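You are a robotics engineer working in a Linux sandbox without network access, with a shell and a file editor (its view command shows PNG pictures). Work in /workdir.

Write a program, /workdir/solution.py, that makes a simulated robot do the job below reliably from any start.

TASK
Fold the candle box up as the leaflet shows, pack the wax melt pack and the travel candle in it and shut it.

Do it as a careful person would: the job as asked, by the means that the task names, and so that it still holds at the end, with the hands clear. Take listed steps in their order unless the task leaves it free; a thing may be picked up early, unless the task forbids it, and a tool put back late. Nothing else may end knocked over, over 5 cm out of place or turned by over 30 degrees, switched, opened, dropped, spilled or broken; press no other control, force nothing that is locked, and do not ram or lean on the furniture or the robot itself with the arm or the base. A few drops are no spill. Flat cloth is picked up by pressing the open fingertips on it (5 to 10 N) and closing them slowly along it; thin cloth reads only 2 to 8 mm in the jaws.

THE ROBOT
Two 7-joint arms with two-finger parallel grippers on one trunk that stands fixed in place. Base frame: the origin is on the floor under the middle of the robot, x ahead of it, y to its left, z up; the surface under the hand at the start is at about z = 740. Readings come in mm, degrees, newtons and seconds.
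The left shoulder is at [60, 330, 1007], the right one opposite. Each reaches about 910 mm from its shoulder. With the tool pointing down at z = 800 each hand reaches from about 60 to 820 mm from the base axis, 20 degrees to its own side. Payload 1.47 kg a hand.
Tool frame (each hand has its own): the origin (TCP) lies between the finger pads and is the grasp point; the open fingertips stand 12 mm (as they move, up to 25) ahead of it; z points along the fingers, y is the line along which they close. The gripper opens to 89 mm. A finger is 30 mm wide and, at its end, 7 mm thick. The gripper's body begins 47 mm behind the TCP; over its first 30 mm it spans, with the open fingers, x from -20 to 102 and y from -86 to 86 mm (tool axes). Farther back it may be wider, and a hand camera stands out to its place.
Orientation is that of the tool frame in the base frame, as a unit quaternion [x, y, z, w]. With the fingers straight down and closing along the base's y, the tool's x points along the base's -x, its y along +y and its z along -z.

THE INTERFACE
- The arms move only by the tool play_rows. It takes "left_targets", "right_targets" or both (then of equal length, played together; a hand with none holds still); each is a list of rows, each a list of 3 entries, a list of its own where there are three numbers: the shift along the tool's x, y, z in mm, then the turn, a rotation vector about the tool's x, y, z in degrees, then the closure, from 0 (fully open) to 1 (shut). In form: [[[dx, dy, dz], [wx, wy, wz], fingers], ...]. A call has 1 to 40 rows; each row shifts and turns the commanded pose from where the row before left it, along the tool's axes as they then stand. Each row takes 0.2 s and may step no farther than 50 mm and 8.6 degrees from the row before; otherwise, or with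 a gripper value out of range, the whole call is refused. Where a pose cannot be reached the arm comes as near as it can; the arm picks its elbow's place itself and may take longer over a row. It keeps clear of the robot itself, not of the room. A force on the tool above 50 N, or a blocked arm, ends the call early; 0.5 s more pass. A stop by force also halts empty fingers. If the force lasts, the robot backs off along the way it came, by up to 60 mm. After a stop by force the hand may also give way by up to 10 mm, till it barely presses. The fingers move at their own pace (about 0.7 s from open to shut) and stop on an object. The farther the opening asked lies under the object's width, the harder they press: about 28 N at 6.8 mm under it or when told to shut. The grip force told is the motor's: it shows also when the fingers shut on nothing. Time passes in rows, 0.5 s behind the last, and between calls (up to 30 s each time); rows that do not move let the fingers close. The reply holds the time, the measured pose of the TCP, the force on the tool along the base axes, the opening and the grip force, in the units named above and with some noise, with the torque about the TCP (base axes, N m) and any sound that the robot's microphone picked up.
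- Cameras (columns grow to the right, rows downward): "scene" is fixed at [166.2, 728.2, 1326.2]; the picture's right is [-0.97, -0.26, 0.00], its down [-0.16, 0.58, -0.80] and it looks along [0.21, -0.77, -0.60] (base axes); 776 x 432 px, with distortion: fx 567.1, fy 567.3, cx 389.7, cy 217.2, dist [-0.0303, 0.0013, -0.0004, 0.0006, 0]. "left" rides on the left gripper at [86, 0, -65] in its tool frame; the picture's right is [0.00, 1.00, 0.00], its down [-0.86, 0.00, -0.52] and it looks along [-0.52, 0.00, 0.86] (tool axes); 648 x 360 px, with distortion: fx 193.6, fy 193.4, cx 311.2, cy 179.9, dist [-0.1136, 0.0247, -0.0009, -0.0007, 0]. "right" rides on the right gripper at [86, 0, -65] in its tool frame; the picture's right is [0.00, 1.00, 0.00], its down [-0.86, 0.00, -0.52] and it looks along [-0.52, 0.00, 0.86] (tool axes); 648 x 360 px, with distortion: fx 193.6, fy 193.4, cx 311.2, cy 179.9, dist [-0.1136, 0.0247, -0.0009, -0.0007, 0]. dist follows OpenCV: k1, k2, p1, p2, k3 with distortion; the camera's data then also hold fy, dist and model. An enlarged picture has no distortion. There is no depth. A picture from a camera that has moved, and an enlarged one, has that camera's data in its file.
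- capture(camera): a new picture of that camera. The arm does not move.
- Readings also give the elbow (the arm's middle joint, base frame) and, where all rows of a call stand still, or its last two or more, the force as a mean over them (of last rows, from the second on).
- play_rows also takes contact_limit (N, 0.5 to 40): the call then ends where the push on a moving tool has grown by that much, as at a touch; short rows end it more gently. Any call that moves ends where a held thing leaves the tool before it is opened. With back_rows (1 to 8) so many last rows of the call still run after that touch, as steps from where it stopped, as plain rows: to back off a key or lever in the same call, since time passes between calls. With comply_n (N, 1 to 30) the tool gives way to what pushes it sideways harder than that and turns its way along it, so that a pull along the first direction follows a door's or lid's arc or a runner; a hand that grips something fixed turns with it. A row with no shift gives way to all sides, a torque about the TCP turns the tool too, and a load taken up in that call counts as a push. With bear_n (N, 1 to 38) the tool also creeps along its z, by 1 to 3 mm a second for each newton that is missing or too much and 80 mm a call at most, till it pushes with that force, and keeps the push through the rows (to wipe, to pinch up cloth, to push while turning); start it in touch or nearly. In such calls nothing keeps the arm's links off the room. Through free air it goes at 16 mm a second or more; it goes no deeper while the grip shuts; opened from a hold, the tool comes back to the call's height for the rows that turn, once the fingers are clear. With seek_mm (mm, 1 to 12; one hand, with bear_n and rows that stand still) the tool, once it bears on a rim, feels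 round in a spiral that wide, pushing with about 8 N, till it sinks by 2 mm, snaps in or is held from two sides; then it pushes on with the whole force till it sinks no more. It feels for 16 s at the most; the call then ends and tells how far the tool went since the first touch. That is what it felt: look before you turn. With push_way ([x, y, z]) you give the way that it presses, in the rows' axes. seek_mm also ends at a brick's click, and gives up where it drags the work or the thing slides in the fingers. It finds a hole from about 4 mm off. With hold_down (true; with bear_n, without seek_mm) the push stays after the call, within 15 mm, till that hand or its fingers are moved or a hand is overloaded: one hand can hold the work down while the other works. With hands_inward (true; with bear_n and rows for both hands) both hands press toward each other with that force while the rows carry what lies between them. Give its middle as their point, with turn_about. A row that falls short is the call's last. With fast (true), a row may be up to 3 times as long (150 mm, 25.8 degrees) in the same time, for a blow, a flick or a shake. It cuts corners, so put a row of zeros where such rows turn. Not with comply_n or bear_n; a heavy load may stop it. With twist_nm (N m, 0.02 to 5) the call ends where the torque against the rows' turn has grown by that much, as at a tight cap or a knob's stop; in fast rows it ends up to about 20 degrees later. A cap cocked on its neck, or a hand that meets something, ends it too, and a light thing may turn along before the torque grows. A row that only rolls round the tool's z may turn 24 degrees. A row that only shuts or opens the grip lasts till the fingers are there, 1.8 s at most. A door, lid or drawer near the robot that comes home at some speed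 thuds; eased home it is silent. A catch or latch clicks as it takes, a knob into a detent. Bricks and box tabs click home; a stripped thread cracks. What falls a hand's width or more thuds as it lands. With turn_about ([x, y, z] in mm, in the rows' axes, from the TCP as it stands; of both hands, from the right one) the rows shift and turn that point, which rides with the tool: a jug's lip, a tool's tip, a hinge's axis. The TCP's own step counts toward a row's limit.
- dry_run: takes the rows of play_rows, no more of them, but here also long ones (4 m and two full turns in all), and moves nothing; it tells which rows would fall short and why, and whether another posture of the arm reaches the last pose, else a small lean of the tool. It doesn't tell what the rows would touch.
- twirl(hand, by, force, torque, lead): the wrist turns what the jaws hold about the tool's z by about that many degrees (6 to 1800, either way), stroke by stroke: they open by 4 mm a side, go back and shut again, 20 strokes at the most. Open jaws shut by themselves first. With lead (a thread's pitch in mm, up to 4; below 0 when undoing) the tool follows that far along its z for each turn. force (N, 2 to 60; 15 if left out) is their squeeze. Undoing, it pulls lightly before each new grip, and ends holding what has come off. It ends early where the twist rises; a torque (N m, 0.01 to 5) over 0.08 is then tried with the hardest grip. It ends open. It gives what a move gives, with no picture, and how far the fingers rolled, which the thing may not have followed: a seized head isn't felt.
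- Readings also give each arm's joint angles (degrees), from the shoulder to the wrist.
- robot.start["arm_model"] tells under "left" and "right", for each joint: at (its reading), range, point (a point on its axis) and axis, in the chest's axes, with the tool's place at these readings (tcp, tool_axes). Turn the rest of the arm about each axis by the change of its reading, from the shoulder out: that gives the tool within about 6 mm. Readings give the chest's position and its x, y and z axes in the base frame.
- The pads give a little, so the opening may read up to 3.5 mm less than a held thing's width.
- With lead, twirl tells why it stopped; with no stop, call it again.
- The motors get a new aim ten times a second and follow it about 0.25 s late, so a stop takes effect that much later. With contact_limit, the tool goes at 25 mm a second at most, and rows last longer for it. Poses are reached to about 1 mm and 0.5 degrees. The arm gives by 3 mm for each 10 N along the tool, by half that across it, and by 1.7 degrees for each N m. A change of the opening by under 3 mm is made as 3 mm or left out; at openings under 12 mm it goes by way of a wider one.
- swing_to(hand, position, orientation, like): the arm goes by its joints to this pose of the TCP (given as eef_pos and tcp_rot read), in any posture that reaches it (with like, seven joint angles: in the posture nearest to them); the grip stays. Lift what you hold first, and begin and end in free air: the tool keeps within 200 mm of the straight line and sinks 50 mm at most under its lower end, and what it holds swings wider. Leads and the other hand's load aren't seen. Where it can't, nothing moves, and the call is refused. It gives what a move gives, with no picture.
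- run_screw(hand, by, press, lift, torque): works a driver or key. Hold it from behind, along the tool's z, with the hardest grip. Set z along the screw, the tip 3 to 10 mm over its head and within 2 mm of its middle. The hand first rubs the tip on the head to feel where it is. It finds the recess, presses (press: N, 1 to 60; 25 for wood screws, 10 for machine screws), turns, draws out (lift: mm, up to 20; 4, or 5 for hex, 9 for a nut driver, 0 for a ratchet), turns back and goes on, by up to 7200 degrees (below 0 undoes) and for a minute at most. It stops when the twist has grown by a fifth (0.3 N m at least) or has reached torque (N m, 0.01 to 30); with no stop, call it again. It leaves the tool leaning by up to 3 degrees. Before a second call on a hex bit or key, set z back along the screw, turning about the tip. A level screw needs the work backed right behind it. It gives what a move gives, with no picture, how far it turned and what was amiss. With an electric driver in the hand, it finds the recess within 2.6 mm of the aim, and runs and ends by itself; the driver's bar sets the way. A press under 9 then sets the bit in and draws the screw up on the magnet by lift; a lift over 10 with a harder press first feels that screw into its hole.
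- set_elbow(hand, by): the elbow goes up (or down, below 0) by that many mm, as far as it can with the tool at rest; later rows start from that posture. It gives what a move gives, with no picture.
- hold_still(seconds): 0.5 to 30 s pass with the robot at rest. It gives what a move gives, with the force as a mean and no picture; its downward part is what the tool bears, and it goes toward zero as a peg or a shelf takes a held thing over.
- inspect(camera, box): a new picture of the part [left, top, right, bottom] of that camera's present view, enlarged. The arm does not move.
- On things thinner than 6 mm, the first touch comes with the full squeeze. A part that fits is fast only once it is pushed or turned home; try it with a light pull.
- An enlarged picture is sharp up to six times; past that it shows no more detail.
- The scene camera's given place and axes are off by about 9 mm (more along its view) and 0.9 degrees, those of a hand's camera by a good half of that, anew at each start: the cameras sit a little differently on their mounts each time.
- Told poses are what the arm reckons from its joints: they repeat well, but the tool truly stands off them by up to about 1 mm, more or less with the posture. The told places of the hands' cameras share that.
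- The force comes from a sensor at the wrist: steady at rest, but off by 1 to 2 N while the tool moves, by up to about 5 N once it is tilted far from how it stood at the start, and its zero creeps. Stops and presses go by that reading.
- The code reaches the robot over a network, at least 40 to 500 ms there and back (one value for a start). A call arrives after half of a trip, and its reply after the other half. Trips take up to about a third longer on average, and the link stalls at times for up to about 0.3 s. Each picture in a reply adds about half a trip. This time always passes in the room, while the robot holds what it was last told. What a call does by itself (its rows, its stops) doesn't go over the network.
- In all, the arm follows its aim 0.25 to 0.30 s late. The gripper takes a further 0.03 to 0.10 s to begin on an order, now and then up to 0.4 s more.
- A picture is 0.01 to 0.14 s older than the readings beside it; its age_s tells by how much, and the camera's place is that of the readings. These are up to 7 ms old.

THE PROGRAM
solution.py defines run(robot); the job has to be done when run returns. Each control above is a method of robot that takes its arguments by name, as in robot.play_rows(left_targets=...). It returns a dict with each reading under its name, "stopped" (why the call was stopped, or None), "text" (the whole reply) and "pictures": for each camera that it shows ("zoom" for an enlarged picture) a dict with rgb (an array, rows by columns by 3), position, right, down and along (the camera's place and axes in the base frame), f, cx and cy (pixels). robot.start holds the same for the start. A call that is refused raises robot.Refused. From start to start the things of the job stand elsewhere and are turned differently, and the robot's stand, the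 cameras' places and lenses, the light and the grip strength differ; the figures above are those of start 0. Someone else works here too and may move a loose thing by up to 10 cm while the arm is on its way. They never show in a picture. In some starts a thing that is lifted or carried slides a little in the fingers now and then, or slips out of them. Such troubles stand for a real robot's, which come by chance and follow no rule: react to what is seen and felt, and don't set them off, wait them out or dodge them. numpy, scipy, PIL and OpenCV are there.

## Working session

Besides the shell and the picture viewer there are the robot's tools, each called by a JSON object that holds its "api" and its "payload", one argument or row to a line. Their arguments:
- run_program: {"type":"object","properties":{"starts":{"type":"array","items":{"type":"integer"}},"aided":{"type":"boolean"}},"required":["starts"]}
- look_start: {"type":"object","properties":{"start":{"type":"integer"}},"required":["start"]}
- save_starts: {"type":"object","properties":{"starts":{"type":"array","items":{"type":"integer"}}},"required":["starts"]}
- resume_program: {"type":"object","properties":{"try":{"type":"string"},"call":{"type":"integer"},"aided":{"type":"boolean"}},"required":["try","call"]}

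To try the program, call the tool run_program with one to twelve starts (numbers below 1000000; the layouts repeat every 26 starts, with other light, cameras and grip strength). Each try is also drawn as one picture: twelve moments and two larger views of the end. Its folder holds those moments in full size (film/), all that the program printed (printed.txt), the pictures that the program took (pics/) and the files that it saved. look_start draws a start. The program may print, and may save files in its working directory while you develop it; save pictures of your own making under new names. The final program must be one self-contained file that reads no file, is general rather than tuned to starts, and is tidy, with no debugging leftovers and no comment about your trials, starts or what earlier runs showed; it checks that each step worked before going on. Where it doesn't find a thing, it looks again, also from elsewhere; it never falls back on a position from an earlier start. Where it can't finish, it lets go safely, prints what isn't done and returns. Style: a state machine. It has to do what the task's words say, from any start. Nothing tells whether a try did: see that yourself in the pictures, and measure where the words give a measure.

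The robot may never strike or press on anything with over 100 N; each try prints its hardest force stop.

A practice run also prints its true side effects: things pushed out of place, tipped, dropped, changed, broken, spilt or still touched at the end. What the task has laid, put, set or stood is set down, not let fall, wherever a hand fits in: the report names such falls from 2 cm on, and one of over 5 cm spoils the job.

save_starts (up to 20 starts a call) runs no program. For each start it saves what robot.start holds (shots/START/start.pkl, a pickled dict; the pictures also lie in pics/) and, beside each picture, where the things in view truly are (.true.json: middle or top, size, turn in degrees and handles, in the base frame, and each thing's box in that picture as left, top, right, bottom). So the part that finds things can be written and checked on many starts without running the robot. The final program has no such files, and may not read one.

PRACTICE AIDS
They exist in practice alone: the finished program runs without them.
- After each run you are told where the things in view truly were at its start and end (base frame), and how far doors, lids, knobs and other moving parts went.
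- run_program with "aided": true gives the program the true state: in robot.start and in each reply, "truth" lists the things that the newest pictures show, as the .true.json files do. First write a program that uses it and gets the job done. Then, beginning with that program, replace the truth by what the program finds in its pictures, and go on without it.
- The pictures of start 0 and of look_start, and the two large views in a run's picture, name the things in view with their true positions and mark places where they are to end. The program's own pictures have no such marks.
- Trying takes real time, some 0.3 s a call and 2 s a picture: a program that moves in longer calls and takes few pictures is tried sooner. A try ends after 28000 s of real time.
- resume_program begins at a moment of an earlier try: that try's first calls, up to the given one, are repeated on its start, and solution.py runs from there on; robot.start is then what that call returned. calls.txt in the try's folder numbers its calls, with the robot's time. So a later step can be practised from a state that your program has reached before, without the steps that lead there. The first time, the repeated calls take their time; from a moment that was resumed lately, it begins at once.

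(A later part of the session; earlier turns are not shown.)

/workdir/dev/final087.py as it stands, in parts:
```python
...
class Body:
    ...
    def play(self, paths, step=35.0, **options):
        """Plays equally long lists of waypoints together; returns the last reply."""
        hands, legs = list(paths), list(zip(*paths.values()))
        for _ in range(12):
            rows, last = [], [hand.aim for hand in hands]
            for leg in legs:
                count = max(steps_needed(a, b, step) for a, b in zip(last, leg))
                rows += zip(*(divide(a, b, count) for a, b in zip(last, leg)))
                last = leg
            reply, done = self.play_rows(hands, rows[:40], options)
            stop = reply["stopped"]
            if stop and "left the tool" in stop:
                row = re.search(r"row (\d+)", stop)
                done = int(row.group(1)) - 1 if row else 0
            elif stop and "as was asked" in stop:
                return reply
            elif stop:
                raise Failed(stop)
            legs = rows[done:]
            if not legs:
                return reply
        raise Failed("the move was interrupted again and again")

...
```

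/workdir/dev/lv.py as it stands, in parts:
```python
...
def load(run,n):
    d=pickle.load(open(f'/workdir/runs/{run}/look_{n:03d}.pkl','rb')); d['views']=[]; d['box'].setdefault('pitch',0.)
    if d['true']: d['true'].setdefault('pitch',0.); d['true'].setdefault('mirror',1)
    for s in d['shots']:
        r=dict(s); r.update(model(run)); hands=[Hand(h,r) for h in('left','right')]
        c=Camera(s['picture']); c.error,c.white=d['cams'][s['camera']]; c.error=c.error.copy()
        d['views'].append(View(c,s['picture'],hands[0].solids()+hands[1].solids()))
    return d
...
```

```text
truly, at the end (base frame, mm): candle box middle [487.0, 112.0, 741.0], turned -180.0 degrees; candle box inside top [487.0, 110.0, 743.0], turned -180.0 degrees; candle box wall top middle [487.0, 173.0, 781.0], turned to 85.9 degrees (shut 90.0, open 0.0); candle box lid flap middle [487.0, 165.0, 764.0], turned to 85.5 degrees (shut 90.0, open 0.0); candle box inner wall middle [487.0, 169.0, 762.0], turned to 93.0 degrees (shut 90.0, open 0.0); candle box front wall middle [487.0, 176.0, 761.0], turned to 89.2 degrees (shut 90.0, open 0.0); candle box lid middle [487.0, 105.0, 780.0], turned to 93.7 degrees (shut 90.0, open 0.0); candle box right lid wing middle [422.0, 107.0, 766.0], turned to 86.9 degrees (shut 90.0, open 0.0); candle box right side middle [418.0, 112.0, 761.0], turned to 89.0 degrees (shut 90.0, open 0.0); candle box left lid wing middle [552.0, 107.0, 766.0], turned to 86.9 degrees (shut 90.0, open 0.0); candle box left side middle [556.0, 112.0, 761.0], turned to 89.0 degrees (shut 90.0, open 0.0); candle box back wall middle [487.0, 47.0, 761.0], turned to 86.7 degrees (shut 90.0, open 0.0); candle box left back ear middle [534.0, 51.0, 761.0], turned to 89.2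 degrees (shut 90.0, open 0.0); yellow t-shirt middle [490.0, 436.0, 768.0], its own corners (two of the hem, then the upper outer ends) [[427.0, 454.0, 742.0], [456.0, 367.0, 742.0], [486.0, 340.0, 741.0], [446.0, 518.0, 741.0]], the middle of its top edge [590.0, 415.0, 742.0], 20% lying open; towel middle [519.0, -261.0, 759.0], its own corners [[426.0, -264.0, 741.0], [509.0, -305.0, 741.0], [643.0, -282.0, 741.0], [590.0, -256.0, 772.0]], 20% lying open; box leaflet middle [847.0, 23.0, 873.0], turned -89.0 degrees
truly, parts that move: candle box lid flap turns from 90 (shut) to 0 (open) degrees: 0 at the start, 0 to 109.5 on the way, 85.5 at the end; candle box lid turns from 90 (shut) to 0 (open) degrees: -0 at the start, -0.1 to 93.7 on the way, 93.7 at the end; candle box right lid wing turns from 90 (shut) to 0 (open) degrees: 0 at the start, -0.2 to 95.8 on the way, 86.9 at the end; candle box left lid wing turns from 90 (shut) to 0 (open) degrees: 0 at the start, -0.8 to 95.6 on the way, 86.9 at the end; candle box back wall turns from 90 (shut) to 0 (open) degrees: -0 at the start, -0.5 to 90.6 on the way, 86.7 at the end; candle box right back ear turns from 90 (shut) to 0 (open) degrees: 0 at the start, 0 to 142.8 on the way, 89.2 at the end; candle box left back ear turns from 90 (shut) to 0 (open) degrees: 0 at the start, -0.2 to 141.6 on the way, 89.2 at the end; candle box right front ear turns from 90 (shut) to 0 (open) degrees: -0 at the start, -0 to 142.7 on the way, 89.5 at the end
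crease_near_side: the finger did not find its touch.
The box is folded, packed and shut.

start 252: the program ran to its end; ended at 683 s after 346 calls; force stops 0; side effects: none; picture: runs/087_start252/film.png
truly, at the start (base frame, mm): candle box middle [400.0, 145.0, 741.0], turned 157.0 degrees; wax melt pack middle [543.0, -49.0, 752.0], turned 14.0 degrees; candle box inside top [399.0, 143.0, 743.0], turned 157.0 degrees; travel candle middle [568.0, 206.0, 754.0], turned -63.0 degrees; candle box left lid wing middle [407.0, -38.0, 741.0], turned to 0.0 degrees (shut 90.0, open 0.0); towel middle [419.0, -261.0, 759.0], its own corners [[326.0, -264.0, 741.0], [409.0, -305.0, 741.0], [543.0, -282.0, 741.0], [490.0, -256.0, 772.0]], 20% lying open; candle box left back ear middle [448.0, 34.0, 741.0], turned to 0.0 degrees (shut 90.0, open 0.0); candle box lid flap middle [307.0, -73.0, 741.0], turned to 0.0 degrees (shut 90.0, open 0.0); candle box lid middle [336.0, -5.0, 741.0], turned to -0.0 degrees (shut 90.0, open 0.0); candle box back wall middle [367.0, 67.0, 741.0], turned to -0.0 degrees (shut 90.0, open 0.0); candle box right front ear middle [352.0, 257.0, 741.0], turned to -0.0 degrees (shut 90.0, open 0.0); candle box left side middle [481.0, 110.0, 741.0], turned to -0.0 degrees (shut 90.0, open 0.0); candle box wall top middle [441.0, 243.0, 741.0], turned to -0.0 degrees (shut 90.0, open 0.0); candle box front wall middle [432.0, 222.0, 741.0], turned to -0.0 degrees (shut 90.0, open 0.0); candle box inner wall middle [450.0, 263.0, 741.0], turned to 0.0 degrees (shut 90.0, open 0.0); candle box right lid wing middle [262.0, 24.0, 741.0], turned to 0.0 degrees (shut 90.0, open 0.0)
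truly, at the end (base frame, mm): candle box middle [484.0, 90.0, 741.0], turned -180.0 degrees; candle box inside top [484.0, 89.0, 743.0], turned -180.0 degrees; candle box wall top middle [484.0, 151.0, 781.0], turned to 85.9 degrees (shut 90.0, open 0.0); candle box lid flap middle [484.0, 143.0, 762.0], turned to 84.6 degrees (shut 90.0, open 0.0); candle box inner wall middle [484.0, 148.0, 762.0], turned to 93.1 degrees (shut 90.0, open 0.0); candle box front wall middle [484.0, 155.0, 761.0], turned to 89.2 degrees (shut 90.0, open 0.0); candle box lid middle [484.0, 83.0, 779.0], turned to 94.7 degrees (shut 90.0, open 0.0); candle box right lid wing middle [419.0, 85.0, 764.0], turned to 87.0 degrees (shut 90.0, open 0.0); candle box right side middle [415.0, 90.0, 761.0], turned to 89.3 degrees (shut 90.0, open 0.0); candle box left lid wing middle [549.0, 86.0, 764.0], turned to 87.0 degrees (shut 90.0, open 0.0); candle box left side middle [553.0, 91.0, 761.0], turned to 89.3 degrees (shut 90.0, open 0.0); candle box back wall middle [484.0, 25.0, 761.0], turned to 86.8 degrees (shut 90.0, open 0.0); candle box left back ear middle [531.0, 30.0, 761.0], turned to 89.3 degrees (shut 90.0, open 0.0); box leaflet middle [750.0, 22.0, 873.0], turned -90.0 degrees; yellow t-shirt middle [390.0, 436.0, 768.0], its own corners (two of the hem, then the upper outer ends) [[327.0, 454.0, 742.0], [356.0, 367.0, 742.0], [386.0, 340.0, 741.0], [346.0, 518.0, 741.0]], the middle of its top edge [490.0, 415.0, 742.0], 20% lying open; towel middle [419.0, -261.0, 759.0], its own corners [[326.0, -264.0, 741.0], [409.0, -305.0, 741.0], [543.0, -282.0, 741.0], [490.0, -256.0, 772.0]], 20% lying open
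truly, parts that move: candle box left lid wing turns from 90 (shut) to 0 (open) degrees: 0 at the start, 0 to 95.1 on the way, 87 at the end; candle box left back ear turns from 90 (shut) to 0 (open) degrees: 0 at the start, -0.2 to 141.9 on the way, 89.3 at the end; candle box lid flap turns from 90 (shut) to 0 (open) degrees: 0 at the start, -0.9 to 108.3 on the way, 84.6 at the end; candle box lid turns from 90 (shut) to 0 (open) degrees: -0 at the start, -3.8 to 94.7 on the way, 94.7 at the end; candle box back wall turns from 90 (shut) to 0 (open) degrees: -0 at the start, -0.9 to 90.7 on the way, 86.8 at the end; candle box right front ear turns from 90 (shut) to 0 (open) degrees: -0 at the start, -0 to 142.3 on the way, 89.5 at the end; candle box left side turns from 90 (shut) to 0 (open) degrees: -0 at the start, -0 to 125.2 on the way, 89.3 at the end; candle box wall top turns from 90 (shut) to 0 (open) degrees: -0 at the start, -0.1 to 87.6 on the way, 85.9 at the end
The box is folded, packed and shut.

start 253: the program ran to its end; ended at 714 s after 336 calls; force stops 0; side effects: none; picture: runs/087_start253/film.png
truly, at the start (base frame, mm): candle box middle [326.0, 112.0, 741.0], turned -146.0 degrees; wax melt pack middle [523.0, -121.0, 752.0], turned -86.0 degrees; candle box inside top [327.0, 111.0, 743.0], turned -146.0 degrees; travel candle middle [533.0, 144.0, 754.0], turned -88.0 degrees; candle box lid flap middle [457.0, -84.0, 741.0], turned to 0.0 degrees (shut 90.0, open 0.0); candle box right lid wing middle [352.0, -68.0, 741.0], turned to 0.0 degrees (shut 90.0, open 0.0); candle box lid middle [416.0, -23.0, 741.0], turned to -0.0 degrees (shut 90.0, open 0.0); yellow t-shirt middle [340.0, 386.0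, 768.0], its own corners (two of the hem, then the upper outer ends) [[277.0, 404.0, 742.0], [306.0, 317.0, 742.0], [336.0, 290.0, 741.0], [296.0, 468.0, 741.0]], the middle of its top edge [440.0, 365.0, 742.0], 20% lying open; towel middle [369.0, -311.0, 759.0], its own corners [[275.0, -314.0, 741.0], [359.0, -355.0, 741.0], [493.0, -332.0, 741.0], [440.0, -306.0, 772.0]], 20% lying open; candle box left lid wing middle [483.0, 19.0, 741.0], turned to 0.0 degrees (shut 90.0, open 0.0); candle box left front ear middle [352.0, 232.0, 741.0], turned to -0.0 degrees (shut 90.0, open 0.0); folded yellow t-shirt middle [620.0, 377.0, 771.0], turned -89.0 degrees; candle box back wall middle [372.0, 43.0, 741.0], turned to -0.0 degrees (shut 90.0, open 0.0); candle box left side middle [399.0, 162.0, 741.0], turned to -0.0 degrees (shut 90.0, open 0.0); candle box right back ear middle [298.0, -6.0, 741.0], turned to 0.0 degrees (shut 90.0, open 0.0); box leaflet middle [693.0, 10.0, 873.0], turned -89.0 degrees
truly, at the end (base frame, mm): candle box middle [458.0, 62.0, 741.0], turned -179.0 degrees; candle box inside top [458.0, 61.0, 743.0], turned -179.0 degrees; candle box wall top middle [457.0, 123.0, 781.0], turned to 85.9 degrees (shut 90.0, open 0.0); candle box lid flap middle [457.0, 115.0, 764.0], turned to 85.2 degrees (shut 90.0, open 0.0); candle box inner wall middle [457.0, 119.0, 762.0], turned to 93.0 degrees (shut 90.0, open 0.0); candle box front wall middle [457.0, 127.0, 761.0], turned to 89.2 degrees (shut 90.0, open 0.0); candle box lid middle [458.0, 55.0, 780.0], turned to 94.1 degrees (shut 90.0, open 0.0); candle box right lid wing middle [393.0, 56.0, 765.0], turned to 86.9 degrees (shut 90.0, open 0.0); candle box right side middle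 [389.0, 61.0, 761.0], turned to 89.1 degrees (shut 90.0, open 0.0); candle box left lid wing middle [524.0, 59.0, 765.0], turned to 86.9 degrees (shut 90.0, open 0.0); candle box left side middle [528.0, 64.0, 761.0], turned to 89.1 degrees (shut 90.0, open 0.0); candle box back wall middle [460.0, -3.0, 761.0], turned to 86.8 degrees (shut 90.0, open 0.0); candle box left back ear middle [507.0, 2.0, 761.0], turned to 89.2 degrees (shut 90.0, open 0.0); box leaflet middle [693.0, 10.0, 873.0], turned -89.0 degrees; yellow t-shirt middle [340.0, 386.0, 768.0], its own corners (two of the hem, then the upper outer ends) [[277.0, 404.0, 742.0], [306.0, 317.0, 742.0], [336.0, 290.0, 741.0], [296.0, 468.0, 741.0]], the middle of its top edge [440.0, 365.0, 742.0], 21% lying open; folded yellow t-shirt middle [620.0, 377.0, 771.0], turned -89.0 degrees
truly, parts that move: candle box lid flap turns from 90 (shut) to 0 (open) degrees: 0 at the start, -0.1 to 108.7 on the way, 85.2 at the end; candle box right lid wing turns from 90 (shut) to 0 (open) degrees: 0 at the start, 0 to 98.6 on the way, 86.9 at the end; candle box lid turns from 90 (shut) to 0 (open) degrees: -0 at the start, -1.5 to 94.1 on the way, 94.1 at the end; candle box left lid wing turns from 90 (shut) to 0 (open) degrees: 0 at the start, -0.4 to 94.9 on the way, 86.9 at the end; candle box left front ear turns from 90 (shut) to 0 (open) degrees: -0 at the start, -0 to 141.8 on the way, 89.5 at the end; candle box back wall turns from 90 (shut) to 0 (open) degrees: -0 at the start, -0.9 to 90.7 on the way, 86.8 at the end; candle box left side turns from 90 (shut) to 0 (open) degrees: -0 at the start, -0.1 to 128.3 on the way, 89.1 at the end; candle box right back ear turns from 90 (shut) to 0 (open) degrees: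 0 at the start, 0 to 142.6 on the way, 89.2 at the end
The box is folded, packed and shut.

start 254: the program ran to its end; ended at 664 s after 350 calls; force stops 0; side effects: none; picture: runs/087_start254/film.png
truly, at the start (base frame, mm): candle box middle [422.0, 12.0, 741.0], turned 5.0 degrees; wax melt pack middle [611.0, -189.0, 752.0], turned -74.0 degrees; candle box inside top [422.0, 14.0, 743.0], turned 5.0 degrees; travel candle middle [589.0, 127.0, 754.0], turned -82.0 degrees; candle box right back ear middle [502.0, 103.0, 741.0], turned to 0.0 degrees (shut 90.0, open 0.0); candle box right lid wing middle [485.0, 183.0, 741.0], turned to 0.0 degrees (shut 90.0, open 0.0); candle box back wall middle [414.0, 95.0, 741.0], turned to -0.0 degrees (shut 90.0, open 0.0); candle box lid middle [407.0, 173.0, 741.0], turned to 0.0 degrees (shut 90.0, open 0.0); candle box right side middle [510.0, 20.0, 741.0], turned to 0.0 degrees (shut 90.0, open 0.0); candle box lid flap middle [400.0, 247.0, 741.0], turned to 0.0 degrees (shut 90.0, open 0.0); candle box left lid wing middle [328.0, 169.0, 741.0], turned to 0.0 degrees (shut 90.0, open 0.0); candle box left back ear middle [326.0, 86.0, 741.0], turned to 0.0 degrees (shut 90.0, open 0.0); candle box inner wall middle [434.0, -117.0, 741.0], turned to 0.0 degrees (shut 90.0, open 0.0); candle box wall top middle [432.0, -94.0, 741.0], turned to -0.0 degrees (shut 90.0, open 0.0); towel middle [469.0, -311.0, 759.0], its own corners [[376.0, -314.0, 741.0], [459.0, -355.0, 741.0], [593.0, -332.0, 741.0], [540.0, -306.0, 772.0]], 20% lying open; candle box front wall middle [430.0, -72.0, 741.0], turned to -0.0 degrees (shut 90.0, open 0.0)
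truly, at the end (base frame, mm): candle box middle [484.0, -22.0, 741.0], turned 0.0 degrees; candle box inside top [484.0, -20.0, 743.0], turned 0.0 degrees; candle box wall top middle [484.0, -83.0, 781.0], turned to 85.5 degrees (shut 90.0, open 0.0); candle box lid flap middle [484.0, -75.0, 764.0], turned to 85.3 degrees (shut 90.0, open 0.0); candle box inner wall middle [484.0, -79.0, 762.0], turned to 93.4 degrees (shut 90.0, open 0.0); candle box front wall middle [484.0, -86.0, 761.0], turned to 89.2 degrees (shut 90.0, open 0.0); candle box lid middle [484.0, -15.0, 780.0], turned to 94.0 degrees (shut 90.0, open 0.0); candle box left side middle [415.0, -21.0, 761.0], turned to 89.1 degrees (shut 90.0, open 0.0); candle box right lid wing middle [550.0, -17.0, 765.0], turned to 86.9 degrees (shut 90.0, open 0.0); candle box right side middle [554.0, -22.0, 761.0], turned to 89.1 degrees (shut 90.0, open 0.0); candle box back wall middle [485.0, 43.0, 761.0], turned to 86.8 degrees (shut 90.0, open 0.0); candle box right back ear middle [532.0, 39.0, 761.0], turned to 89.2 degrees (shut 90.0, open 0.0); towel middle [469.0, -311.0, 759.0], its own corners [[376.0, -314.0, 741.0], [459.0, -355.0, 741.0], [593.0, -332.0, 741.0], [540.0, -306.0, 772.0]], 20% lying open; box leaflet middle [795.0, -3.0, 873.0], turned -91.0 degrees; yellow t-shirt middle [440.0, 386.0, 768.0], its own corners (two of the hem, then the upper outer ends) [[377.0, 404.0, 742.0], [406.0, 317.0, 742.0], [436.0, 290.0, 741.0], [396.0, 468.0, 741.0]], the middle of its top edge [540.0, 365.0, 742.0], 21% lying open; folded yellow t-shirt middle [720.0, 378.0, 771.0], turned -89.0 degrees
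truly, parts that move: candle box right back ear turns from 90 (shut) to 0 (open) degrees: 0 at the start, -0.6 to 141.5 on the way, 89.2 at the end; candle box right lid wing turns from 90 (shut) to 0 (open) degrees: 0 at the start, -0.8 to 95.3 on the way, 86.9 at the end; candle box back wall turns from 90 (shut) to 0 (open) degrees: -0 at the start, -0.5 to 90.7 on the way, 86.8 at the end; candle box lid turns from 90 (shut) to 0 (open) degrees: 0 at the start, -1.4 to 94 on the way, 94 at the end; candle box right side turns from 90 (shut) to 0 (open) degrees: 0 at the start, 0 to 129.4 on the way, 89.1 at the end; candle box lid flap turns from 90 (shut) to 0 (open) degrees: 0 at the start, -0.4 to 109 on the way, 85.3 at the end; candle box left lid wing turns from 90 (shut) to 0 (open) degrees: 0 at the start, -0.3 to 96.1 on the way, 86.9 at the end; candle box left back ear turns from 90 (shut) to 0 (open) degrees: 0 at the start, 0 to 143.4 on the way, 89.2 at the end
The box is folded, packed and shut.

start 255: the program ran to its end; ended at 661 s after 338 calls; force stops 0; side effects: none; picture: runs/087_start255/film.png
truly, at the start (base frame, mm): candle box middle [457.0, 13.0, 741.0], turned 164.0 degrees; wax melt pack middle [615.0, -222.0, 752.0], turned -176.0 degrees; candle box inside top [457.0, 12.0, 743.0], turned 164.0 degrees; travel candle middle [610.0, 94.0, 754.0], turned -99.0 degrees; candle box left lid wing middle [487.0, -167.0, 741.0], turned to 0.0 degrees (shut 90.0, open 0.0); candle box lid middle [412.0, -142.0, 741.0], turned to -0.0 degrees (shut 90.0, open 0.0); candle box lid flap middle [391.0, -213.0, 741.0], turned to 0.0 degrees (shut 90.0, open 0.0); candle box left back ear middle [519.0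, -91.0, 741.0], turned to 0.0 degrees (shut 90.0, open 0.0); candle box back wall middle [434.0, -67.0, 741.0], turned to -0.0 degrees (shut 90.0, open 0.0); towel middle [469.0, -361.0, 759.0], its own corners [[376.0, -364.0, 741.0], [459.0, -405.0, 741.0], [593.0, -382.0, 741.0], [540.0, -356.0, 772.0]], 20% lying open; candle box right lid wing middle [335.0, -123.0, 741.0], turned to 0.0 degrees (shut 90.0, open 0.0); candle box right back ear middle [349.0, -41.0, 741.0], turned to 0.0 degrees (shut 90.0, open 0.0); candle box left side middle [542.0, -12.0, 741.0], turned to -0.0 degrees (shut 90.0, open 0.0); candle box right side middle [372.0, 38.0, 741.0], turned to 0.0 degrees (shut 90.0, open 0.0); candle box left front ear middle [566.0, 70.0, 741.0], turned to -0.0 degrees (shut 90.0, open 0.0); candle box front wall middle [481.0, 94.0, 741.0], turned to -0.0 degrees (shut 90.0, open 0.0)
truly, at the end (base frame, mm): candle box middle [489.0, 18.0, 741.0], turned -179.0 degrees; candle box inside top [489.0, 17.0, 743.0], turned -179.0 degrees; candle box wall top middle [487.0, 79.0, 781.0], turned to 86.2 degrees (shut 90.0, open 0.0); candle box lid flap middle [488.0, 71.0, 764.0], turned to 85.4 degrees (shut 90.0, open 0.0); candle box inner wall middle [487.0, 76.0, 762.0], turned to 92.8 degrees (shut 90.0, open 0.0); candle box front wall middle [487.0, 83.0, 761.0], turned to 89.2 degrees (shut 90.0, open 0.0); candle box lid middle [489.0, 11.0, 780.0], turned to 93.8 degrees (shut 90.0, open 0.0); candle box right lid wing middle [424.0, 12.0, 766.0], turned to 86.9 degrees (shut 90.0, open 0.0); candle box right side middle [419.0, 17.0, 761.0], turned to 89.1 degrees (shut 90.0, open 0.0); candle box left lid wing middle [554.0, 15.0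, 766.0], turned to 86.9 degrees (shut 90.0, open 0.0); candle box left side middle [558.0, 20.0, 761.0], turned to 89.1 degrees (shut 90.0, open 0.0); candle box back wall middle [490.0, -47.0, 761.0], turned to 86.8 degrees (shut 90.0, open 0.0); candle box left back ear middle [537.0, -42.0, 761.0], turned to 89.2 degrees (shut 90.0, open 0.0); box leaflet middle [786.0, -37.0, 873.0], turned -92.0 degrees; yellow t-shirt middle [440.0, 336.0, 768.0], its own corners (two of the hem, then the upper outer ends) [[377.0, 354.0, 742.0], [406.0, 267.0, 742.0], [436.0, 240.0, 741.0], [396.0, 418.0, 741.0]], the middle of its top edge [540.0, 315.0, 742.0], 20% lying open; towel middle [469.0, -361.0, 759.0], its own corners [[376.0, -364.0, 741.0], [459.0, -405.0, 741.0], [593.0, -382.0, 741.0], [540.0, -356.0, 772.0]], 20% lying open
truly, parts that move: candle box left lid wing turns from 90 (shut) to 0 (open) degrees: 0 at the start, -0.4 to 95.5 on the way, 86.9 at the end; candle box lid turns from 90 (shut) to 0 (open) degrees: -0 at the start, -0.2 to 93.8 on the way, 93.8 at the end; candle box lid flap turns from 90 (shut) to 0 (open) degrees: 0 at the start, 0 to 107.6 on the way, 85.4 at the end; candle box left back ear turns from 90 (shut) to 0 (open) degrees: 0 at the start, -0.2 to 141.8 on the way, 89.2 at the end; candle box back wall turns from 90 (shut) to 0 (open) degrees: -0 at the start, -1 to 90.7 on the way, 86.8 at the end; candle box right lid wing turns from 90 (shut) to 0 (open) degrees: 0 at the start, 0 to 98.9 on the way, 86.9 at the end; candle box right back ear turns from 90 (shut) to 0 (open) degrees: 0 at the start, 0 to 143.2 on the way, 89.2 at the end; candle box left side turns from 90 (shut) to 0 (open) degrees: -0 at the start,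 -0 to 128.6 on the way, 89.1 at the end
The box is folded, packed and shut.

start 256: the program ran to its end; ended at 746 s after 349 calls; force stops 0; side effects: none; picture: runs/087_start256/film.png
truly, at the start (base frame, mm): candle box middle [498.0, 96.0, 741.0], turned 147.0 degrees; wax melt pack middle [613.0, -71.0, 752.0], turned 13.0 degrees; candle box inside top [497.0, 94.0, 743.0], turned 147.0 degrees; travel candle middle [621.0, 241.0, 754.0], turned -96.0 degrees; candle box left lid wing middle [473.0, -85.0, 741.0], turned to 0.0 degrees (shut 90.0, open 0.0); candle box lid flap middle [368.0, -102.0, 741.0], turned to 0.0 degrees (shut 90.0, open 0.0); towel middle [469.0, -261.0, 759.0], its own corners [[375.0, -264.0, 741.0], [459.0, -305.0, 741.0], [593.0, -282.0, 741.0], [540.0, -256.0, 772.0]], 20% lying open; candle box lid middle [409.0, -40.0, 741.0], turned to 0.0 degrees (shut 90.0, open 0.0); candle box left back ear middle [526.0, -22.0, 741.0], turned to 0.0 degrees (shut 90.0, open 0.0); candle box back wall middle [452.0, 26.0, 741.0], turned to -0.0 degrees (shut 90.0, open 0.0); candle box right lid wing middle [342.0, 1.0, 741.0], turned to 0.0 degrees (shut 90.0, open 0.0); candle box right front ear middle [471.0, 215.0, 741.0], turned to -0.0 degrees (shut 90.0, open 0.0); yellow t-shirt middle [440.0, 436.0, 768.0], its own corners (two of the hem, then the upper outer ends) [[377.0, 454.0, 742.0], [406.0, 367.0, 742.0], [436.0, 340.0, 741.0], [396.0, 518.0, 741.0]], the middle of its top edge [540.0, 415.0, 742.0], 20% lying open; candle box right side middle [424.0, 144.0, 741.0], turned to 0.0 degrees (shut 90.0, open 0.0); candle box right back ear middle [379.0, 75.0, 741.0], turned to 0.0 degrees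 (shut 90.0, open 0.0); candle box left side middle [572.0, 47.0, 741.0], turned to -0.0 degrees (shut 90.0, open 0.0)
truly, at the end (base frame, mm): candle box middle [485.0, 96.0, 741.0], turned -180.0 degrees; candle box inside top [485.0, 94.0, 743.0], turned -180.0 degrees; candle box wall top middle [484.0, 157.0, 781.0], turned to 86.0 degrees (shut 90.0, open 0.0); candle box lid flap middle [484.0, 149.0, 764.0], turned to 85.3 degrees (shut 90.0, open 0.0); candle box inner wall middle [484.0, 153.0, 762.0], turned to 93.0 degrees (shut 90.0, open 0.0); candle box front wall middle [484.0, 161.0, 761.0], turned to 89.2 degrees (shut 90.0, open 0.0); candle box lid middle [485.0, 89.0, 780.0], turned to 94.0 degrees (shut 90.0, open 0.0); candle box right lid wing middle [419.0, 91.0, 765.0], turned to 86.9 degrees (shut 90.0, open 0.0); candle box right side middle [415.0, 96.0, 761.0], turned to 89.1 degrees (shut 90.0, open 0.0); candle box left lid wing middle [550.0, 92.0, 765.0], turned to 86.9 degrees (shut 90.0, open 0.0); candle box left side middle [554.0, 97.0, 761.0], turned to 89.1 degrees (shut 90.0, open 0.0); candle box back wall middle [485.0, 31.0, 761.0], turned to 86.9 degrees (shut 90.0, open 0.0); candle box left back ear middle [532.0, 35.0, 761.0], turned to 89.2 degrees (shut 90.0, open 0.0); box leaflet middle [779.0, 55.0, 873.0], turned -87.0 degrees; yellow t-shirt middle [440.0, 436.0, 768.0], its own corners (two of the hem, then the upper outer ends) [[377.0, 454.0, 742.0], [406.0, 367.0, 742.0], [436.0, 340.0, 741.0], [396.0, 518.0, 741.0]], the middle of its top edge [540.0, 415.0, 742.0], 20% lying open; towel middle [469.0, -261.0, 759.0], its own corners [[375.0, -264.0, 741.0], [459.0, -305.0, 741.0], [593.0, -282.0, 741.0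], [540.0, -256.0, 772.0]], 20% lying open
truly, parts that move: candle box left lid wing turns from 90 (shut) to 0 (open) degrees: 0 at the start, -0.2 to 94.9 on the way, 86.9 at the end; candle box lid flap turns from 90 (shut) to 0 (open) degrees: 0 at the start, -0.1 to 109.1 on the way, 85.3 at the end; candle box lid turns from 90 (shut) to 0 (open) degrees: 0 at the start, 0 to 94 on the way, 94 at the end; candle box left back ear turns from 90 (shut) to 0 (open) degrees: 0 at the start, -0.4 to 141.4 on the way, 89.2 at the end; candle box back wall turns from 90 (shut) to 0 (open) degrees: -0 at the start, -0.5 to 90.7 on the way, 86.9 at the end; candle box right lid wing turns from 90 (shut) to 0 (open) degrees: 0 at the start, 0 to 96.1 on the way, 86.9 at the end; candle box right front ear turns from 90 (shut) to 0 (open) degrees: -0 at the start, -0.2 to 142.6 on the way, 89.5 at the end; candle box right side turns from 90 (shut) to 0 (open) degrees: 0 at the start, 0 to 128.2 on the way, 89.1 at the end
fold_front_ears: a pose was out of reach.
The box is folded, packed and shut.

start 257: the program ran to its end; ended at 780 s after 379 calls; force stops 0; side effects: none; picture: runs/087_start257/film.png
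truly, at the start (base frame, mm): candle box middle [359.0, 74.0, 741.0], turned 172.0 degrees; wax melt pack middle [555.0, -207.0, 752.0], turned 23.0 degrees; candle box inside top [359.0, 73.0, 743.0], turned 172.0 degrees; travel candle middle [558.0, 89.0, 754.0], turned -87.0 degrees; candle box left lid wing middle [414.0, -100.0, 741.0], turned to 0.0 degrees (shut 90.0, open 0.0); candle box left front ear middle [459.0, 146.0, 741.0], turned to -0.0 degrees (shut 90.0, open 0.0); candle box wall top middle [374.0, 180.0, 741.0], turned to -0.0 degrees (shut 90.0, open 0.0); candle box lid flap middle [326.0, -160.0, 741.0], turned to 0.0 degrees (shut 90.0, open 0.0); candle box front wall middle [371.0, 157.0, 741.0], turned to -0.0 degrees (shut 90.0, open 0.0); candle box inner wall middle [377.0, 202.0, 741.0], turned to 0.0 degrees (shut 90.0, open 0.0); candle box lid middle [337.0, -86.0, 741.0], turned to 0.0 degrees (shut 90.0, open 0.0); candle box left back ear middle [435.0, -20.0, 741.0], turned to 0.0 degrees (shut 90.0, open 0.0); candle box left side middle [447.0, 62.0, 741.0], turned to -0.0 degrees (shut 90.0, open 0.0); yellow t-shirt middle [390.0, 336.0, 768.0], its own corners (two of the hem, then the upper outer ends) [[327.0, 354.0, 742.0], [356.0, 267.0, 742.0], [386.0, 240.0, 741.0], [346.0, 418.0, 741.0]], the middle of its top edge [490.0, 315.0, 742.0], 21% lying open; candle box back wall middle [348.0, -9.0, 741.0], turned to -0.0 degrees (shut 90.0, open 0.0); candle box right front ear middle [284.0, 171.0, 741.0], turned to -0.0 degrees (shut 90.0, open 0.0)
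truly, at the end (base frame, mm): candle box middle [479.0, 17.0, 741.0], turned -179.0 degrees; candle box inside top [479.0, 16.0, 743.0], turned -179.0 degrees; candle box wall top middle [478.0, 78.0, 781.0], turned to 85.3 degrees (shut 90.0, open 0.0); candle box lid flap middle [478.0, 70.0, 764.0], turned to 85.4 degrees (shut 90.0, open 0.0); candle box inner wall middle [478.0, 75.0, 762.0], turned to 93.6 degrees (shut 90.0, open 0.0); candle box front wall middle [478.0, 82.0, 761.0], turned to 89.2 degrees (shut 90.0, open 0.0); candle box lid middle [479.0, 10.0, 780.0], turned to 93.8 degrees (shut 90.0, open 0.0); candle box right lid wing middle [414.0, 12.0, 766.0], turned to 86.9 degrees (shut 90.0, open 0.0); candle box right side middle [410.0, 16.0, 761.0], turned to 89.1 degrees (shut 90.0, open 0.0); candle box left lid wing middle [544.0, 13.0, 766.0], turned to 86.9 degrees (shut 90.0, open 0.0); candle box left side middle [548.0, 18.0, 761.0], turned to 89.1 degrees (shut 90.0, open 0.0); candle box back wall middle [480.0, -48.0, 761.0], turned to 86.8 degrees (shut 90.0, open 0.0); candle box left back ear middle [527.0, -43.0, 761.0], turned to 89.2 degrees (shut 90.0, open 0.0); box leaflet middle [732.0, -32.0, 873.0], turned -87.0 degrees; yellow t-shirt middle [390.0, 336.0, 768.0], its own corners (two of the hem, then the upper outer ends) [[327.0, 354.0, 742.0], [356.0, 267.0, 742.0], [386.0, 240.0, 741.0], [346.0, 418.0, 741.0]], the middle of its top edge [490.0, 315.0, 742.0], 20% lying open; towel middle [419.0, -361.0, 759.0], its own corners [[326.0, -364.0, 741.0], [409.0, -405.0, 741.0], [543.0, -382.0, 741.0], [490.0, -356.0, 772.0]], 20% lying open
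truly, parts that move: candle box left lid wing turns from 90 (shut) to 0 (open) degrees: 0 at the start, -0.5 to 95.4 on the way, 86.9 at the end; candle box left front ear turns from 90 (shut) to 0 (open) degrees: -0 at the start, -0.2 to 141.7 on the way, 89.5 at the end; candle box wall top turns from 90 (shut) to 0 (open) degrees: -0 at the start, -0.1 to 87.1 on the way, 85.3 at the end; candle box lid flap turns from 90 (shut) to 0 (open) degrees: 0 at the start, 0 to 108.7 on the way, 85.4 at the end; candle box front wall turns from 90 (shut) to 0 (open) degrees: -0 at the start, -0.3 to 91.6 on the way, 89.2 at the end; candle box inner wall turns from 90 (shut) to 0 (open) degrees: 0 at the start, 0 to 120.9 on the way, 93.6 at the end; candle box lid turns from 90 (shut) to 0 (open) degrees: 0 at the start, -0.2 to 93.8 on the way, 93.8 at the end; candle box left back ear turns from 90 (shut) to 0 (open) degrees: 0 at the start, 0 to 142 on the way, 89.2 at the end
pack_candle: the travel candle is not to be seen in the box.
The box is folded, packed and shut.

start 258: the program ran to its end; ended at 771 s after 323 calls; force stops 0; side effects: none; picture: runs/087_start258/film.png
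truly, at the start (base frame, mm): candle box middle [554.0, 69.0, 741.0], turned 148.0 degrees; wax melt pack middle [642.0, -103.0, 752.0], turned -30.0 degrees; candle box inside top [553.0, 68.0, 743.0], turned 148.0 degrees; travel candle middle [676.0, 211.0, 754.0], turned -79.0 degrees; yellow t-shirt middle [490.0, 436.0, 768.0], its own corners (two of the hem, then the upper outer ends) [[427.0, 454.0, 742.0], [456.0, 367.0, 742.0], [486.0, 340.0, 741.0], [446.0, 518.0, 741.0]], the middle of its top edge [590.0, 415.0, 742.0], 20% lying open; candle box right front ear middle [524.0, 188.0, 741.0], turned to -0.0 degrees (shut 90.0, open 0.0); candle box lid flap middle [429.0, -131.0, 741.0], turned to 0.0 degrees (shut 90.0, open 0.0); candle box lid middle [468.0, -68.0, 741.0], turned to -0.0 degrees (shut 90.0, open 0.0); candle box left lid wing middle [534.0, -112.0, 741.0], turned to 0.0 degrees (shut 90.0, open 0.0); candle box right lid wing middle [400.0, -29.0, 741.0], turned to 0.0 degrees (shut 90.0, open 0.0); candle box right side middle [479.0, 116.0, 741.0], turned to 0.0 degrees (shut 90.0, open 0.0); towel middle [519.0, -261.0, 759.0], its own corners [[425.0, -264.0, 741.0], [509.0, -305.0, 741.0], [643.0, -282.0, 741.0], [590.0, -256.0, 772.0]], 20% lying open; candle box back wall middle [510.0, -2.0, 741.0], turned to -0.0 degrees (shut 90.0, open 0.0); candle box inner wall middle [623.0, 179.0, 741.0], turned to 0.0 degrees (shut 90.0, open 0.0); candle box left back ear middle [585.0, -48.0, 741.0], turned to 0.0 degrees (shut 90.0, open 0.0); candle box wall top middle [611.0, 160.0, 741.0], turned to 0.0 degrees (shut 90.0, open 0.0)
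truly, at the end (base frame, mm): candle box middle [489.0, 111.0, 741.0], turned -179.0 degrees; candle box inside top [490.0, 109.0, 743.0], turned -179.0 degrees; candle box wall top middle [488.0, 172.0, 781.0], turned to 86.3 degrees (shut 90.0, open 0.0); candle box lid flap middle [488.0, 164.0, 763.0], turned to 85.1 degrees (shut 90.0, open 0.0); candle box inner wall middle [488.0, 168.0, 762.0], turned to 92.6 degrees (shut 90.0, open 0.0); candle box front wall middle [488.0, 175.0, 761.0], turned to 89.2 degrees (shut 90.0, open 0.0); candle box lid middle [490.0, 104.0, 779.0], turned to 94.2 degrees (shut 90.0, open 0.0); candle box right lid wing middle [424.0, 105.0, 765.0], turned to 87.0 degrees (shut 90.0, open 0.0); candle box right side middle [420.0, 109.0, 761.0], turned to 89.2 degrees (shut 90.0, open 0.0); candle box left lid wing middle [555.0, 108.0, 765.0], turned to 86.9 degrees (shut 90.0, open 0.0); candle box left side middle [559.0, 112.0, 761.0], turned to 89.2 degrees (shut 90.0, open 0.0); candle box back wall middle [491.0, 46.0, 761.0], turned to 86.8 degrees (shut 90.0, open 0.0); candle box left back ear middle [538.0, 51.0, 761.0], turned to 89.2 degrees (shut 90.0, open 0.0); yellow t-shirt middle [490.0, 436.0, 768.0], its own corners (two of the hem, then the upper outer ends) [[427.0, 454.0, 742.0], [456.0, 367.0, 742.0], [486.0, 340.0, 741.0], [446.0, 518.0, 741.0]], the middle of its top edge [590.0, 415.0, 742.0], 20% lying open; box leaflet middle [845.0, 47.0, 873.0], turned -90.0 degrees; towel middle [519.0, -261.0, 759.0], its own corners [[425.0, -264.0, 741.0], [509.0, -305.0, 741.0], [643.0, -282.0, 741.0], [590.0, -256.0, 772.0]], 20% lying open
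truly, parts that move: candle box right front ear turns from 90 (shut) to 0 (open) degrees: -0 at the start, -0.2 to 142.5 on the way, 89.5 at the end; candle box lid flap turns from 90 (shut) to 0 (open) degrees: 0 at the start, 0 to 110.1 on the way, 85.1 at the end; candle box lid turns from 90 (shut) to 0 (open) degrees: -0 at the start, -1.7 to 94.2 on the way, 94.2 at the end; candle box left lid wing turns from 90 (shut) to 0 (open) degrees: 0 at the start, -0.8 to 95.7 on the way, 86.9 at the end; candle box right lid wing turns from 90 (shut) to 0 (open) degrees: 0 at the start, 0 to 98.6 on the way, 87 at the end; candle box right side turns from 90 (shut) to 0 (open) degrees: 0 at the start, 0 to 127.9 on the way, 89.2 at the end; candle box back wall turns from 90 (shut) to 0 (open) degrees: -0 at the start, -0.5 to 90.7 on the way, 86.8 at the end; candle box inner wall turns from 90 (shut) to 0 (open) degrees: 0 at the start, 0 to 121 on the way, 92.6 at the end
The box is folded, packed and shut.

start 260: the program ran to its end; ended at 676 s after 346 calls; force stops 0; side effects: none; picture: runs/087_start260/film.png
truly, at the start (base frame, mm): candle box middle [325.0, 135.0, 741.0], turned -172.0 degrees; wax melt pack middle [508.0, -74.0, 752.0], turned -130.0 degrees; candle box inside top [325.0, 133.0, 743.0], turned -172.0 degrees; travel candle middle [535.0, 172.0, 754.0], turned -81.0 degrees; candle box left lid wing middle [426.0, -17.0, 741.0], turned to 0.0 degrees (shut 90.0, open 0.0); candle box lid flap middle [358.0, -99.0, 741.0], turned to 0.0 degrees (shut 90.0, open 0.0); candle box lid middle [347.0, -26.0, 741.0], turned to -0.0 degrees (shut 90.0, open 0.0); candle box left back ear middle [424.0, 65.0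, 741.0], turned to 0.0 degrees (shut 90.0, open 0.0); candle box back wall middle [337.0, 52.0, 741.0], turned to -0.0 degrees (shut 90.0, open 0.0); box leaflet middle [688.0, 72.0, 873.0], turned -91.0 degrees; candle box right lid wing middle [270.0, -39.0, 741.0], turned to 0.0 degrees (shut 90.0, open 0.0); towel middle [369.0, -261.0, 759.0], its own corners [[275.0, -264.0, 741.0], [359.0, -305.0, 741.0], [493.0, -282.0, 741.0], [440.0, -256.0, 772.0]], 20% lying open; candle box left side middle [413.0, 147.0, 741.0], turned to -0.0 degrees (shut 90.0, open 0.0); candle box left front ear middle [401.0, 231.0, 741.0], turned to -0.0 degrees (shut 90.0, open 0.0); candle box right back ear middle [249.0, 41.0, 741.0], turned to 0.0 degrees (shut 90.0, open 0.0); candle box wall top middle [310.0, 241.0, 741.0], turned to 0.0 degrees (shut 90.0, open 0.0)
truly, at the end (base frame, mm): candle box middle [457.0, 110.0, 741.0], turned -180.0 degrees; candle box inside top [457.0, 108.0, 743.0], turned -180.0 degrees; candle box wall top middle [457.0, 171.0, 781.0], turned to 85.8 degrees (shut 90.0, open 0.0); candle box lid flap middle [457.0, 162.0, 764.0], turned to 85.3 degrees (shut 90.0, open 0.0); candle box inner wall middle [457.0, 167.0, 762.0], turned to 93.1 degrees (shut 90.0, open 0.0); candle box front wall middle [457.0, 174.0, 761.0], turned to 89.2 degrees (shut 90.0, open 0.0); candle box lid middle [457.0, 102.0, 780.0], turned to 94.0 degrees (shut 90.0, open 0.0); candle box right lid wing middle [392.0, 105.0, 765.0], turned to 86.9 degrees (shut 90.0, open 0.0); candle box right side middle [388.0, 110.0, 761.0], turned to 89.1 degrees (shut 90.0, open 0.0); candle box left lid wing middle [522.0, 105.0, 765.0], turned to 86.9 degrees (shut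 90.0, open 0.0); candle box left side middle [526.0, 110.0, 761.0], turned to 89.1 degrees (shut 90.0, open 0.0); candle box back wall middle [457.0, 44.0, 761.0], turned to 86.8 degrees (shut 90.0, open 0.0); candle box left back ear middle [504.0, 49.0, 761.0], turned to 89.2 degrees (shut 90.0, open 0.0); box leaflet middle [688.0, 72.0, 873.0], turned -91.0 degrees; yellow t-shirt middle [340.0, 436.0, 768.0], its own corners (two of the hem, then the upper outer ends) [[277.0, 454.0, 742.0], [306.0, 367.0, 742.0], [336.0, 340.0, 741.0], [296.0, 518.0, 741.0]], the middle of its top edge [440.0, 415.0, 742.0], 20% lying open; towel middle [369.0, -261.0, 759.0], its own corners [[275.0, -264.0, 741.0], [359.0, -305.0, 741.0], [493.0, -282.0, 741.0], [440.0, -256.0, 772.0]], 20% lying open
truly, parts that move: candle box left lid wing turns from 90 (shut) to 0 (open) degrees: 0 at the start, 0 to 95.1 on the way, 86.9 at the end; candle box lid flap turns from 90 (shut) to 0 (open) degrees: 0 at the start, -0.1 to 108.7 on the way, 85.3 at the end; candle box lid turns from 90 (shut) to 0 (open) degrees: -0 at the start, -2.3 to 94 on the way, 94 at the end; candle box left back ear turns from 90 (shut) to 0 (open) degrees: 0 at the start, 0 to 142 on the way, 89.2 at the end; candle box back wall turns from 90 (shut) to 0 (open) degrees: -0 at the start, -0.9 to 90.7 on the way, 86.8 at the end; candle box right lid wing turns from 90 (shut) to 0 (open) degrees: 0 at the start, 0 to 99.2 on the way, 86.9 at the end; candle box left side turns from 90 (shut) to 0 (open) degrees: -0 at the start, -0.1 to 126.6 on the way, 89.1 at the end; candle box left front ear turns from 90 (shut) to 0 (open) degrees: -0 at the start, -0 to 141.3 on the way, 89.5 at the end
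The box is folded, packed and shut.

start 261: the program ran to its end; ended at 635 s after 338 calls; force stops 0; side effects: none; picture: runs/087_start261/film.png
truly, at the start (base frame, mm): candle box middle [428.0, 170.0, 741.0], turned 177.0 degrees; wax melt pack middle [539.0, -69.0, 752.0], turned -20.0 degrees; candle box inside top [428.0, 168.0, 743.0], turned 177.0 degrees; travel candle middle [565.0, 193.0, 754.0], turned -109.0 degrees; candle box lid flap middle [416.0, -66.0, 741.0], turned to 0.0 degrees (shut 90.0, open 0.0); candle box left lid wing middle [499.0, 1.0, 741.0], turned to 0.0 degrees (shut 90.0, open 0.0); candle box lid middle [420.0, 8.0, 741.0], turned to -0.0 degrees (shut 90.0, open 0.0); candle box inner wall middle [434.0, 299.0, 741.0], turned to 0.0 degrees (shut 90.0, open 0.0); towel middle [419.0, -261.0, 759.0], its own corners [[325.0, -264.0, 741.0], [409.0, -305.0, 741.0], [543.0, -282.0, 741.0], [490.0, -256.0, 772.0]], 20% lying open; candle box wall top middle [433.0, 276.0, 741.0], turned to 0.0 degrees (shut 90.0, open 0.0); candle box front wall middle [432.0, 253.0, 741.0], turned to -0.0 degrees (shut 90.0, open 0.0); candle box left front ear middle [520.0, 250.0, 741.0], turned to -0.0 degrees (shut 90.0, open 0.0); yellow t-shirt middle [390.0, 436.0, 768.0], its own corners (two of the hem, then the upper outer ends) [[327.0, 454.0, 742.0], [356.0, 367.0, 742.0], [386.0, 340.0, 741.0], [346.0, 518.0, 741.0]], the middle of its top edge [490.0, 415.0, 742.0], 21% lying open; candle box right lid wing middle [341.0, 9.0, 741.0], turned to 0.0 degrees (shut 90.0, open 0.0); candle box right front ear middle [344.0, 259.0, 741.0], turned to -0.0 degrees (shut 90.0, open 0.0); candle box back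 wall middle [424.0, 86.0, 741.0], turned to -0.0 degrees (shut 90.0, open 0.0)
truly, at the end (base frame, mm): candle box middle [488.0, 115.0, 741.0], turned -179.0 degrees; candle box inside top [488.0, 114.0, 743.0], turned -179.0 degrees; candle box wall top middle [487.0, 176.0, 781.0], turned to 86.3 degrees (shut 90.0, open 0.0); candle box lid flap middle [488.0, 168.0, 763.0], turned to 85.1 degrees (shut 90.0, open 0.0); candle box inner wall middle [488.0, 173.0, 762.0], turned to 92.6 degrees (shut 90.0, open 0.0); candle box front wall middle [487.0, 180.0, 761.0], turned to 89.2 degrees (shut 90.0, open 0.0); candle box lid middle [488.0, 108.0, 779.0], turned to 94.2 degrees (shut 90.0, open 0.0); candle box right side middle [419.0, 115.0, 761.0], turned to 89.2 degrees (shut 90.0, open 0.0); candle box left lid wing middle [553.0, 111.0, 765.0], turned to 86.9 degrees (shut 90.0, open 0.0); candle box left side middle [557.0, 116.0, 761.0], turned to 89.2 degrees (shut 90.0, open 0.0); candle box back wall middle [489.0, 50.0, 761.0], turned to 86.8 degrees (shut 90.0, open 0.0); candle box left back ear middle [536.0, 55.0, 761.0], turned to 89.2 degrees (shut 90.0, open 0.0); box leaflet middle [730.0, 80.0, 873.0], turned -91.0 degrees; yellow t-shirt middle [390.0, 436.0, 768.0], its own corners (two of the hem, then the upper outer ends) [[327.0, 454.0, 742.0], [356.0, 367.0, 742.0], [386.0, 340.0, 741.0], [346.0, 518.0, 741.0]], the middle of its top edge [490.0, 415.0, 742.0], 21% lying open; towel middle [419.0, -261.0, 759.0], its own corners [[325.0, -264.0, 741.0], [409.0, -305.0, 741.0], [543.0, -282.0, 741.0], [490.0, -256.0, 772.0]], 20% lying open; folded yellow t-shirt middle [670.0, 427.0, 771.0], turned -89.0 degrees
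truly, parts that move: candle box lid flap turns from 90 (shut) to 0 (open) degrees: 0 at the start, -0.2 to 109.2 on the way, 85.1 at the end; candle box left lid wing turns from 90 (shut) to 0 (open) degrees: 0 at the start, -0.5 to 95.3 on the way, 86.9 at the end; candle box lid turns from 90 (shut) to 0 (open) degrees: -0 at the start, -1 to 94.2 on the way, 94.2 at the end; candle box inner wall turns from 90 (shut) to 0 (open) degrees: 0 at the start, 0 to 120.8 on the way, 92.6 at the end; candle box wall top turns from 90 (shut) to 0 (open) degrees: 0 at the start, -0.1 to 88.1 on the way, 86.3 at the end; candle box front wall turns from 90 (shut) to 0 (open) degrees: -0 at the start, -2.6 to 91.6 on the way, 89.2 at the end; candle box left front ear turns from 90 (shut) to 0 (open) degrees: -0 at the start, -0.1 to 140.6 on the way, 89.5 at the end; candle box right lid wing turns from 90 (shut) to 0 (open) degrees: 0 at the start, 0 to 101.1 on the way, 87 at the end
The box is folded, packed and shut.
```

```bash
cd /workdir; mkdir -p dev/good087; cp src/p[123]*.py dev/good087/
python - <<'E'
import json,glob,numpy as np
for run,sl in (('087_start257',slice(-46,-26)),('087_start251',slice(3,19)),('087_start256',slice(24,44))):
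    fs=sorted(glob.glob(f'/workdir/runs/{run}/pics/*.json'))
    print(run,' | '.join('%s %s'%(f.split('/')[-1][:-5],np.round(json.load(open(f))['position']).astype(int).tolist()) for f in fs[sl]))
E
sed -n 12,50p runs/087_start251/calls.txt | sed 's/ s / /; s/play_rows/p/' | tr '\n' ';'
```

```text
087_start257 272_right [522, -126, 872] | 278_left [474, 235, 996] | 279_right [522, -127, 882] | 285_right [358, 96, 947] | 289_left [643, 94, 1012] | 290_right [474, -247, 1037] | 291_left [643, 94, 1012] | 293_left [643, 93, 918] | 296_left [642, 92, 873] | 301_left [642, 92, 884] | 302_right [474, -247, 1037] | 308_left [445, 11, 946] | 316_left [642, 88, 1011] | 317_right [476, -245, 1037] | 318_left [641, 88, 1011] | 319_right [476, -245, 1037] | 324_left [509, 16, 1012] | 325_right [476, -245, 1037] | 326_left [509, 16, 1012] | 327_right [476, -245, 1037]
087_start251 005_left [622, 229, 1026] | 006_right [624, -86, 1025] | 010_left [495, 283, 965] | 011_right [497, -131, 965] | 018_left [602, 132, 933] | 019_right [412, 165, 949] | 024_left [602, 132, 934] | 025_right [414, 168, 844] | 047_left [602, 134, 933] | 048_right [413, 168, 950] | 053_left [602, 134, 934] | 054_right [413, 167, 844] | 067_left [608, 134, 958] | 068_right [413, 168, 845] | 076_left [566, 131, 926] | 077_right [362, 169, 923]
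087_start256 088_right [316, 169, 846] | 101_left [550, 174, 923] | 102_right [344, 163, 925] | 107_left [550, 174, 924] | 108_right [345, 166, 828] | 117_left [532, 174, 906] | 118_right [344, 165, 896] | 134_left [332, 274, 939] | 135_right [400, -133, 922] | 140_left [332, 274, 939] | 141_right [399, -135, 818] | 158_left [404, 320, 923] | 159_right [331, -84, 939] | 163_left [399, 319, 817] | 164_right [331, -84, 939] | 183_left [464, 312, 904] | 184_right [328, -28, 908] | 187_left [464, 312, 904] | 188_right [330, -28, 808] | 213_left [519, 147, 832]
12 30.6 p;13 30.7 capture;14 30.9 capture;15 32.8 p;16 34.4 p;17 37.0 p;18 37.1 capture;19 37.3 capture;20 39.2 p;21 40.5 p;22 41.5 p;23 42.5 p;24 43.6 p;25 44.6 p;26 45.6 p;27 47.1 p;28 48.6 p;29 50.4 p;30 51.6 p;31 53.1 p;32 54.7 p;33 61.6 p;34 62.9 swing_to;35 64.9 p;36 65.8 p;37 65.9 capture;38 66.1 capture;39 68.0 p;40 69.7 p;41 72.3 p;42 72.4 capture;43 72.6 capture;44 74.5 p;45 75.8 p;46 76.8 p;47 77.8 p;48 79.6 p;49 81.1 p;50 84.1 p;
```

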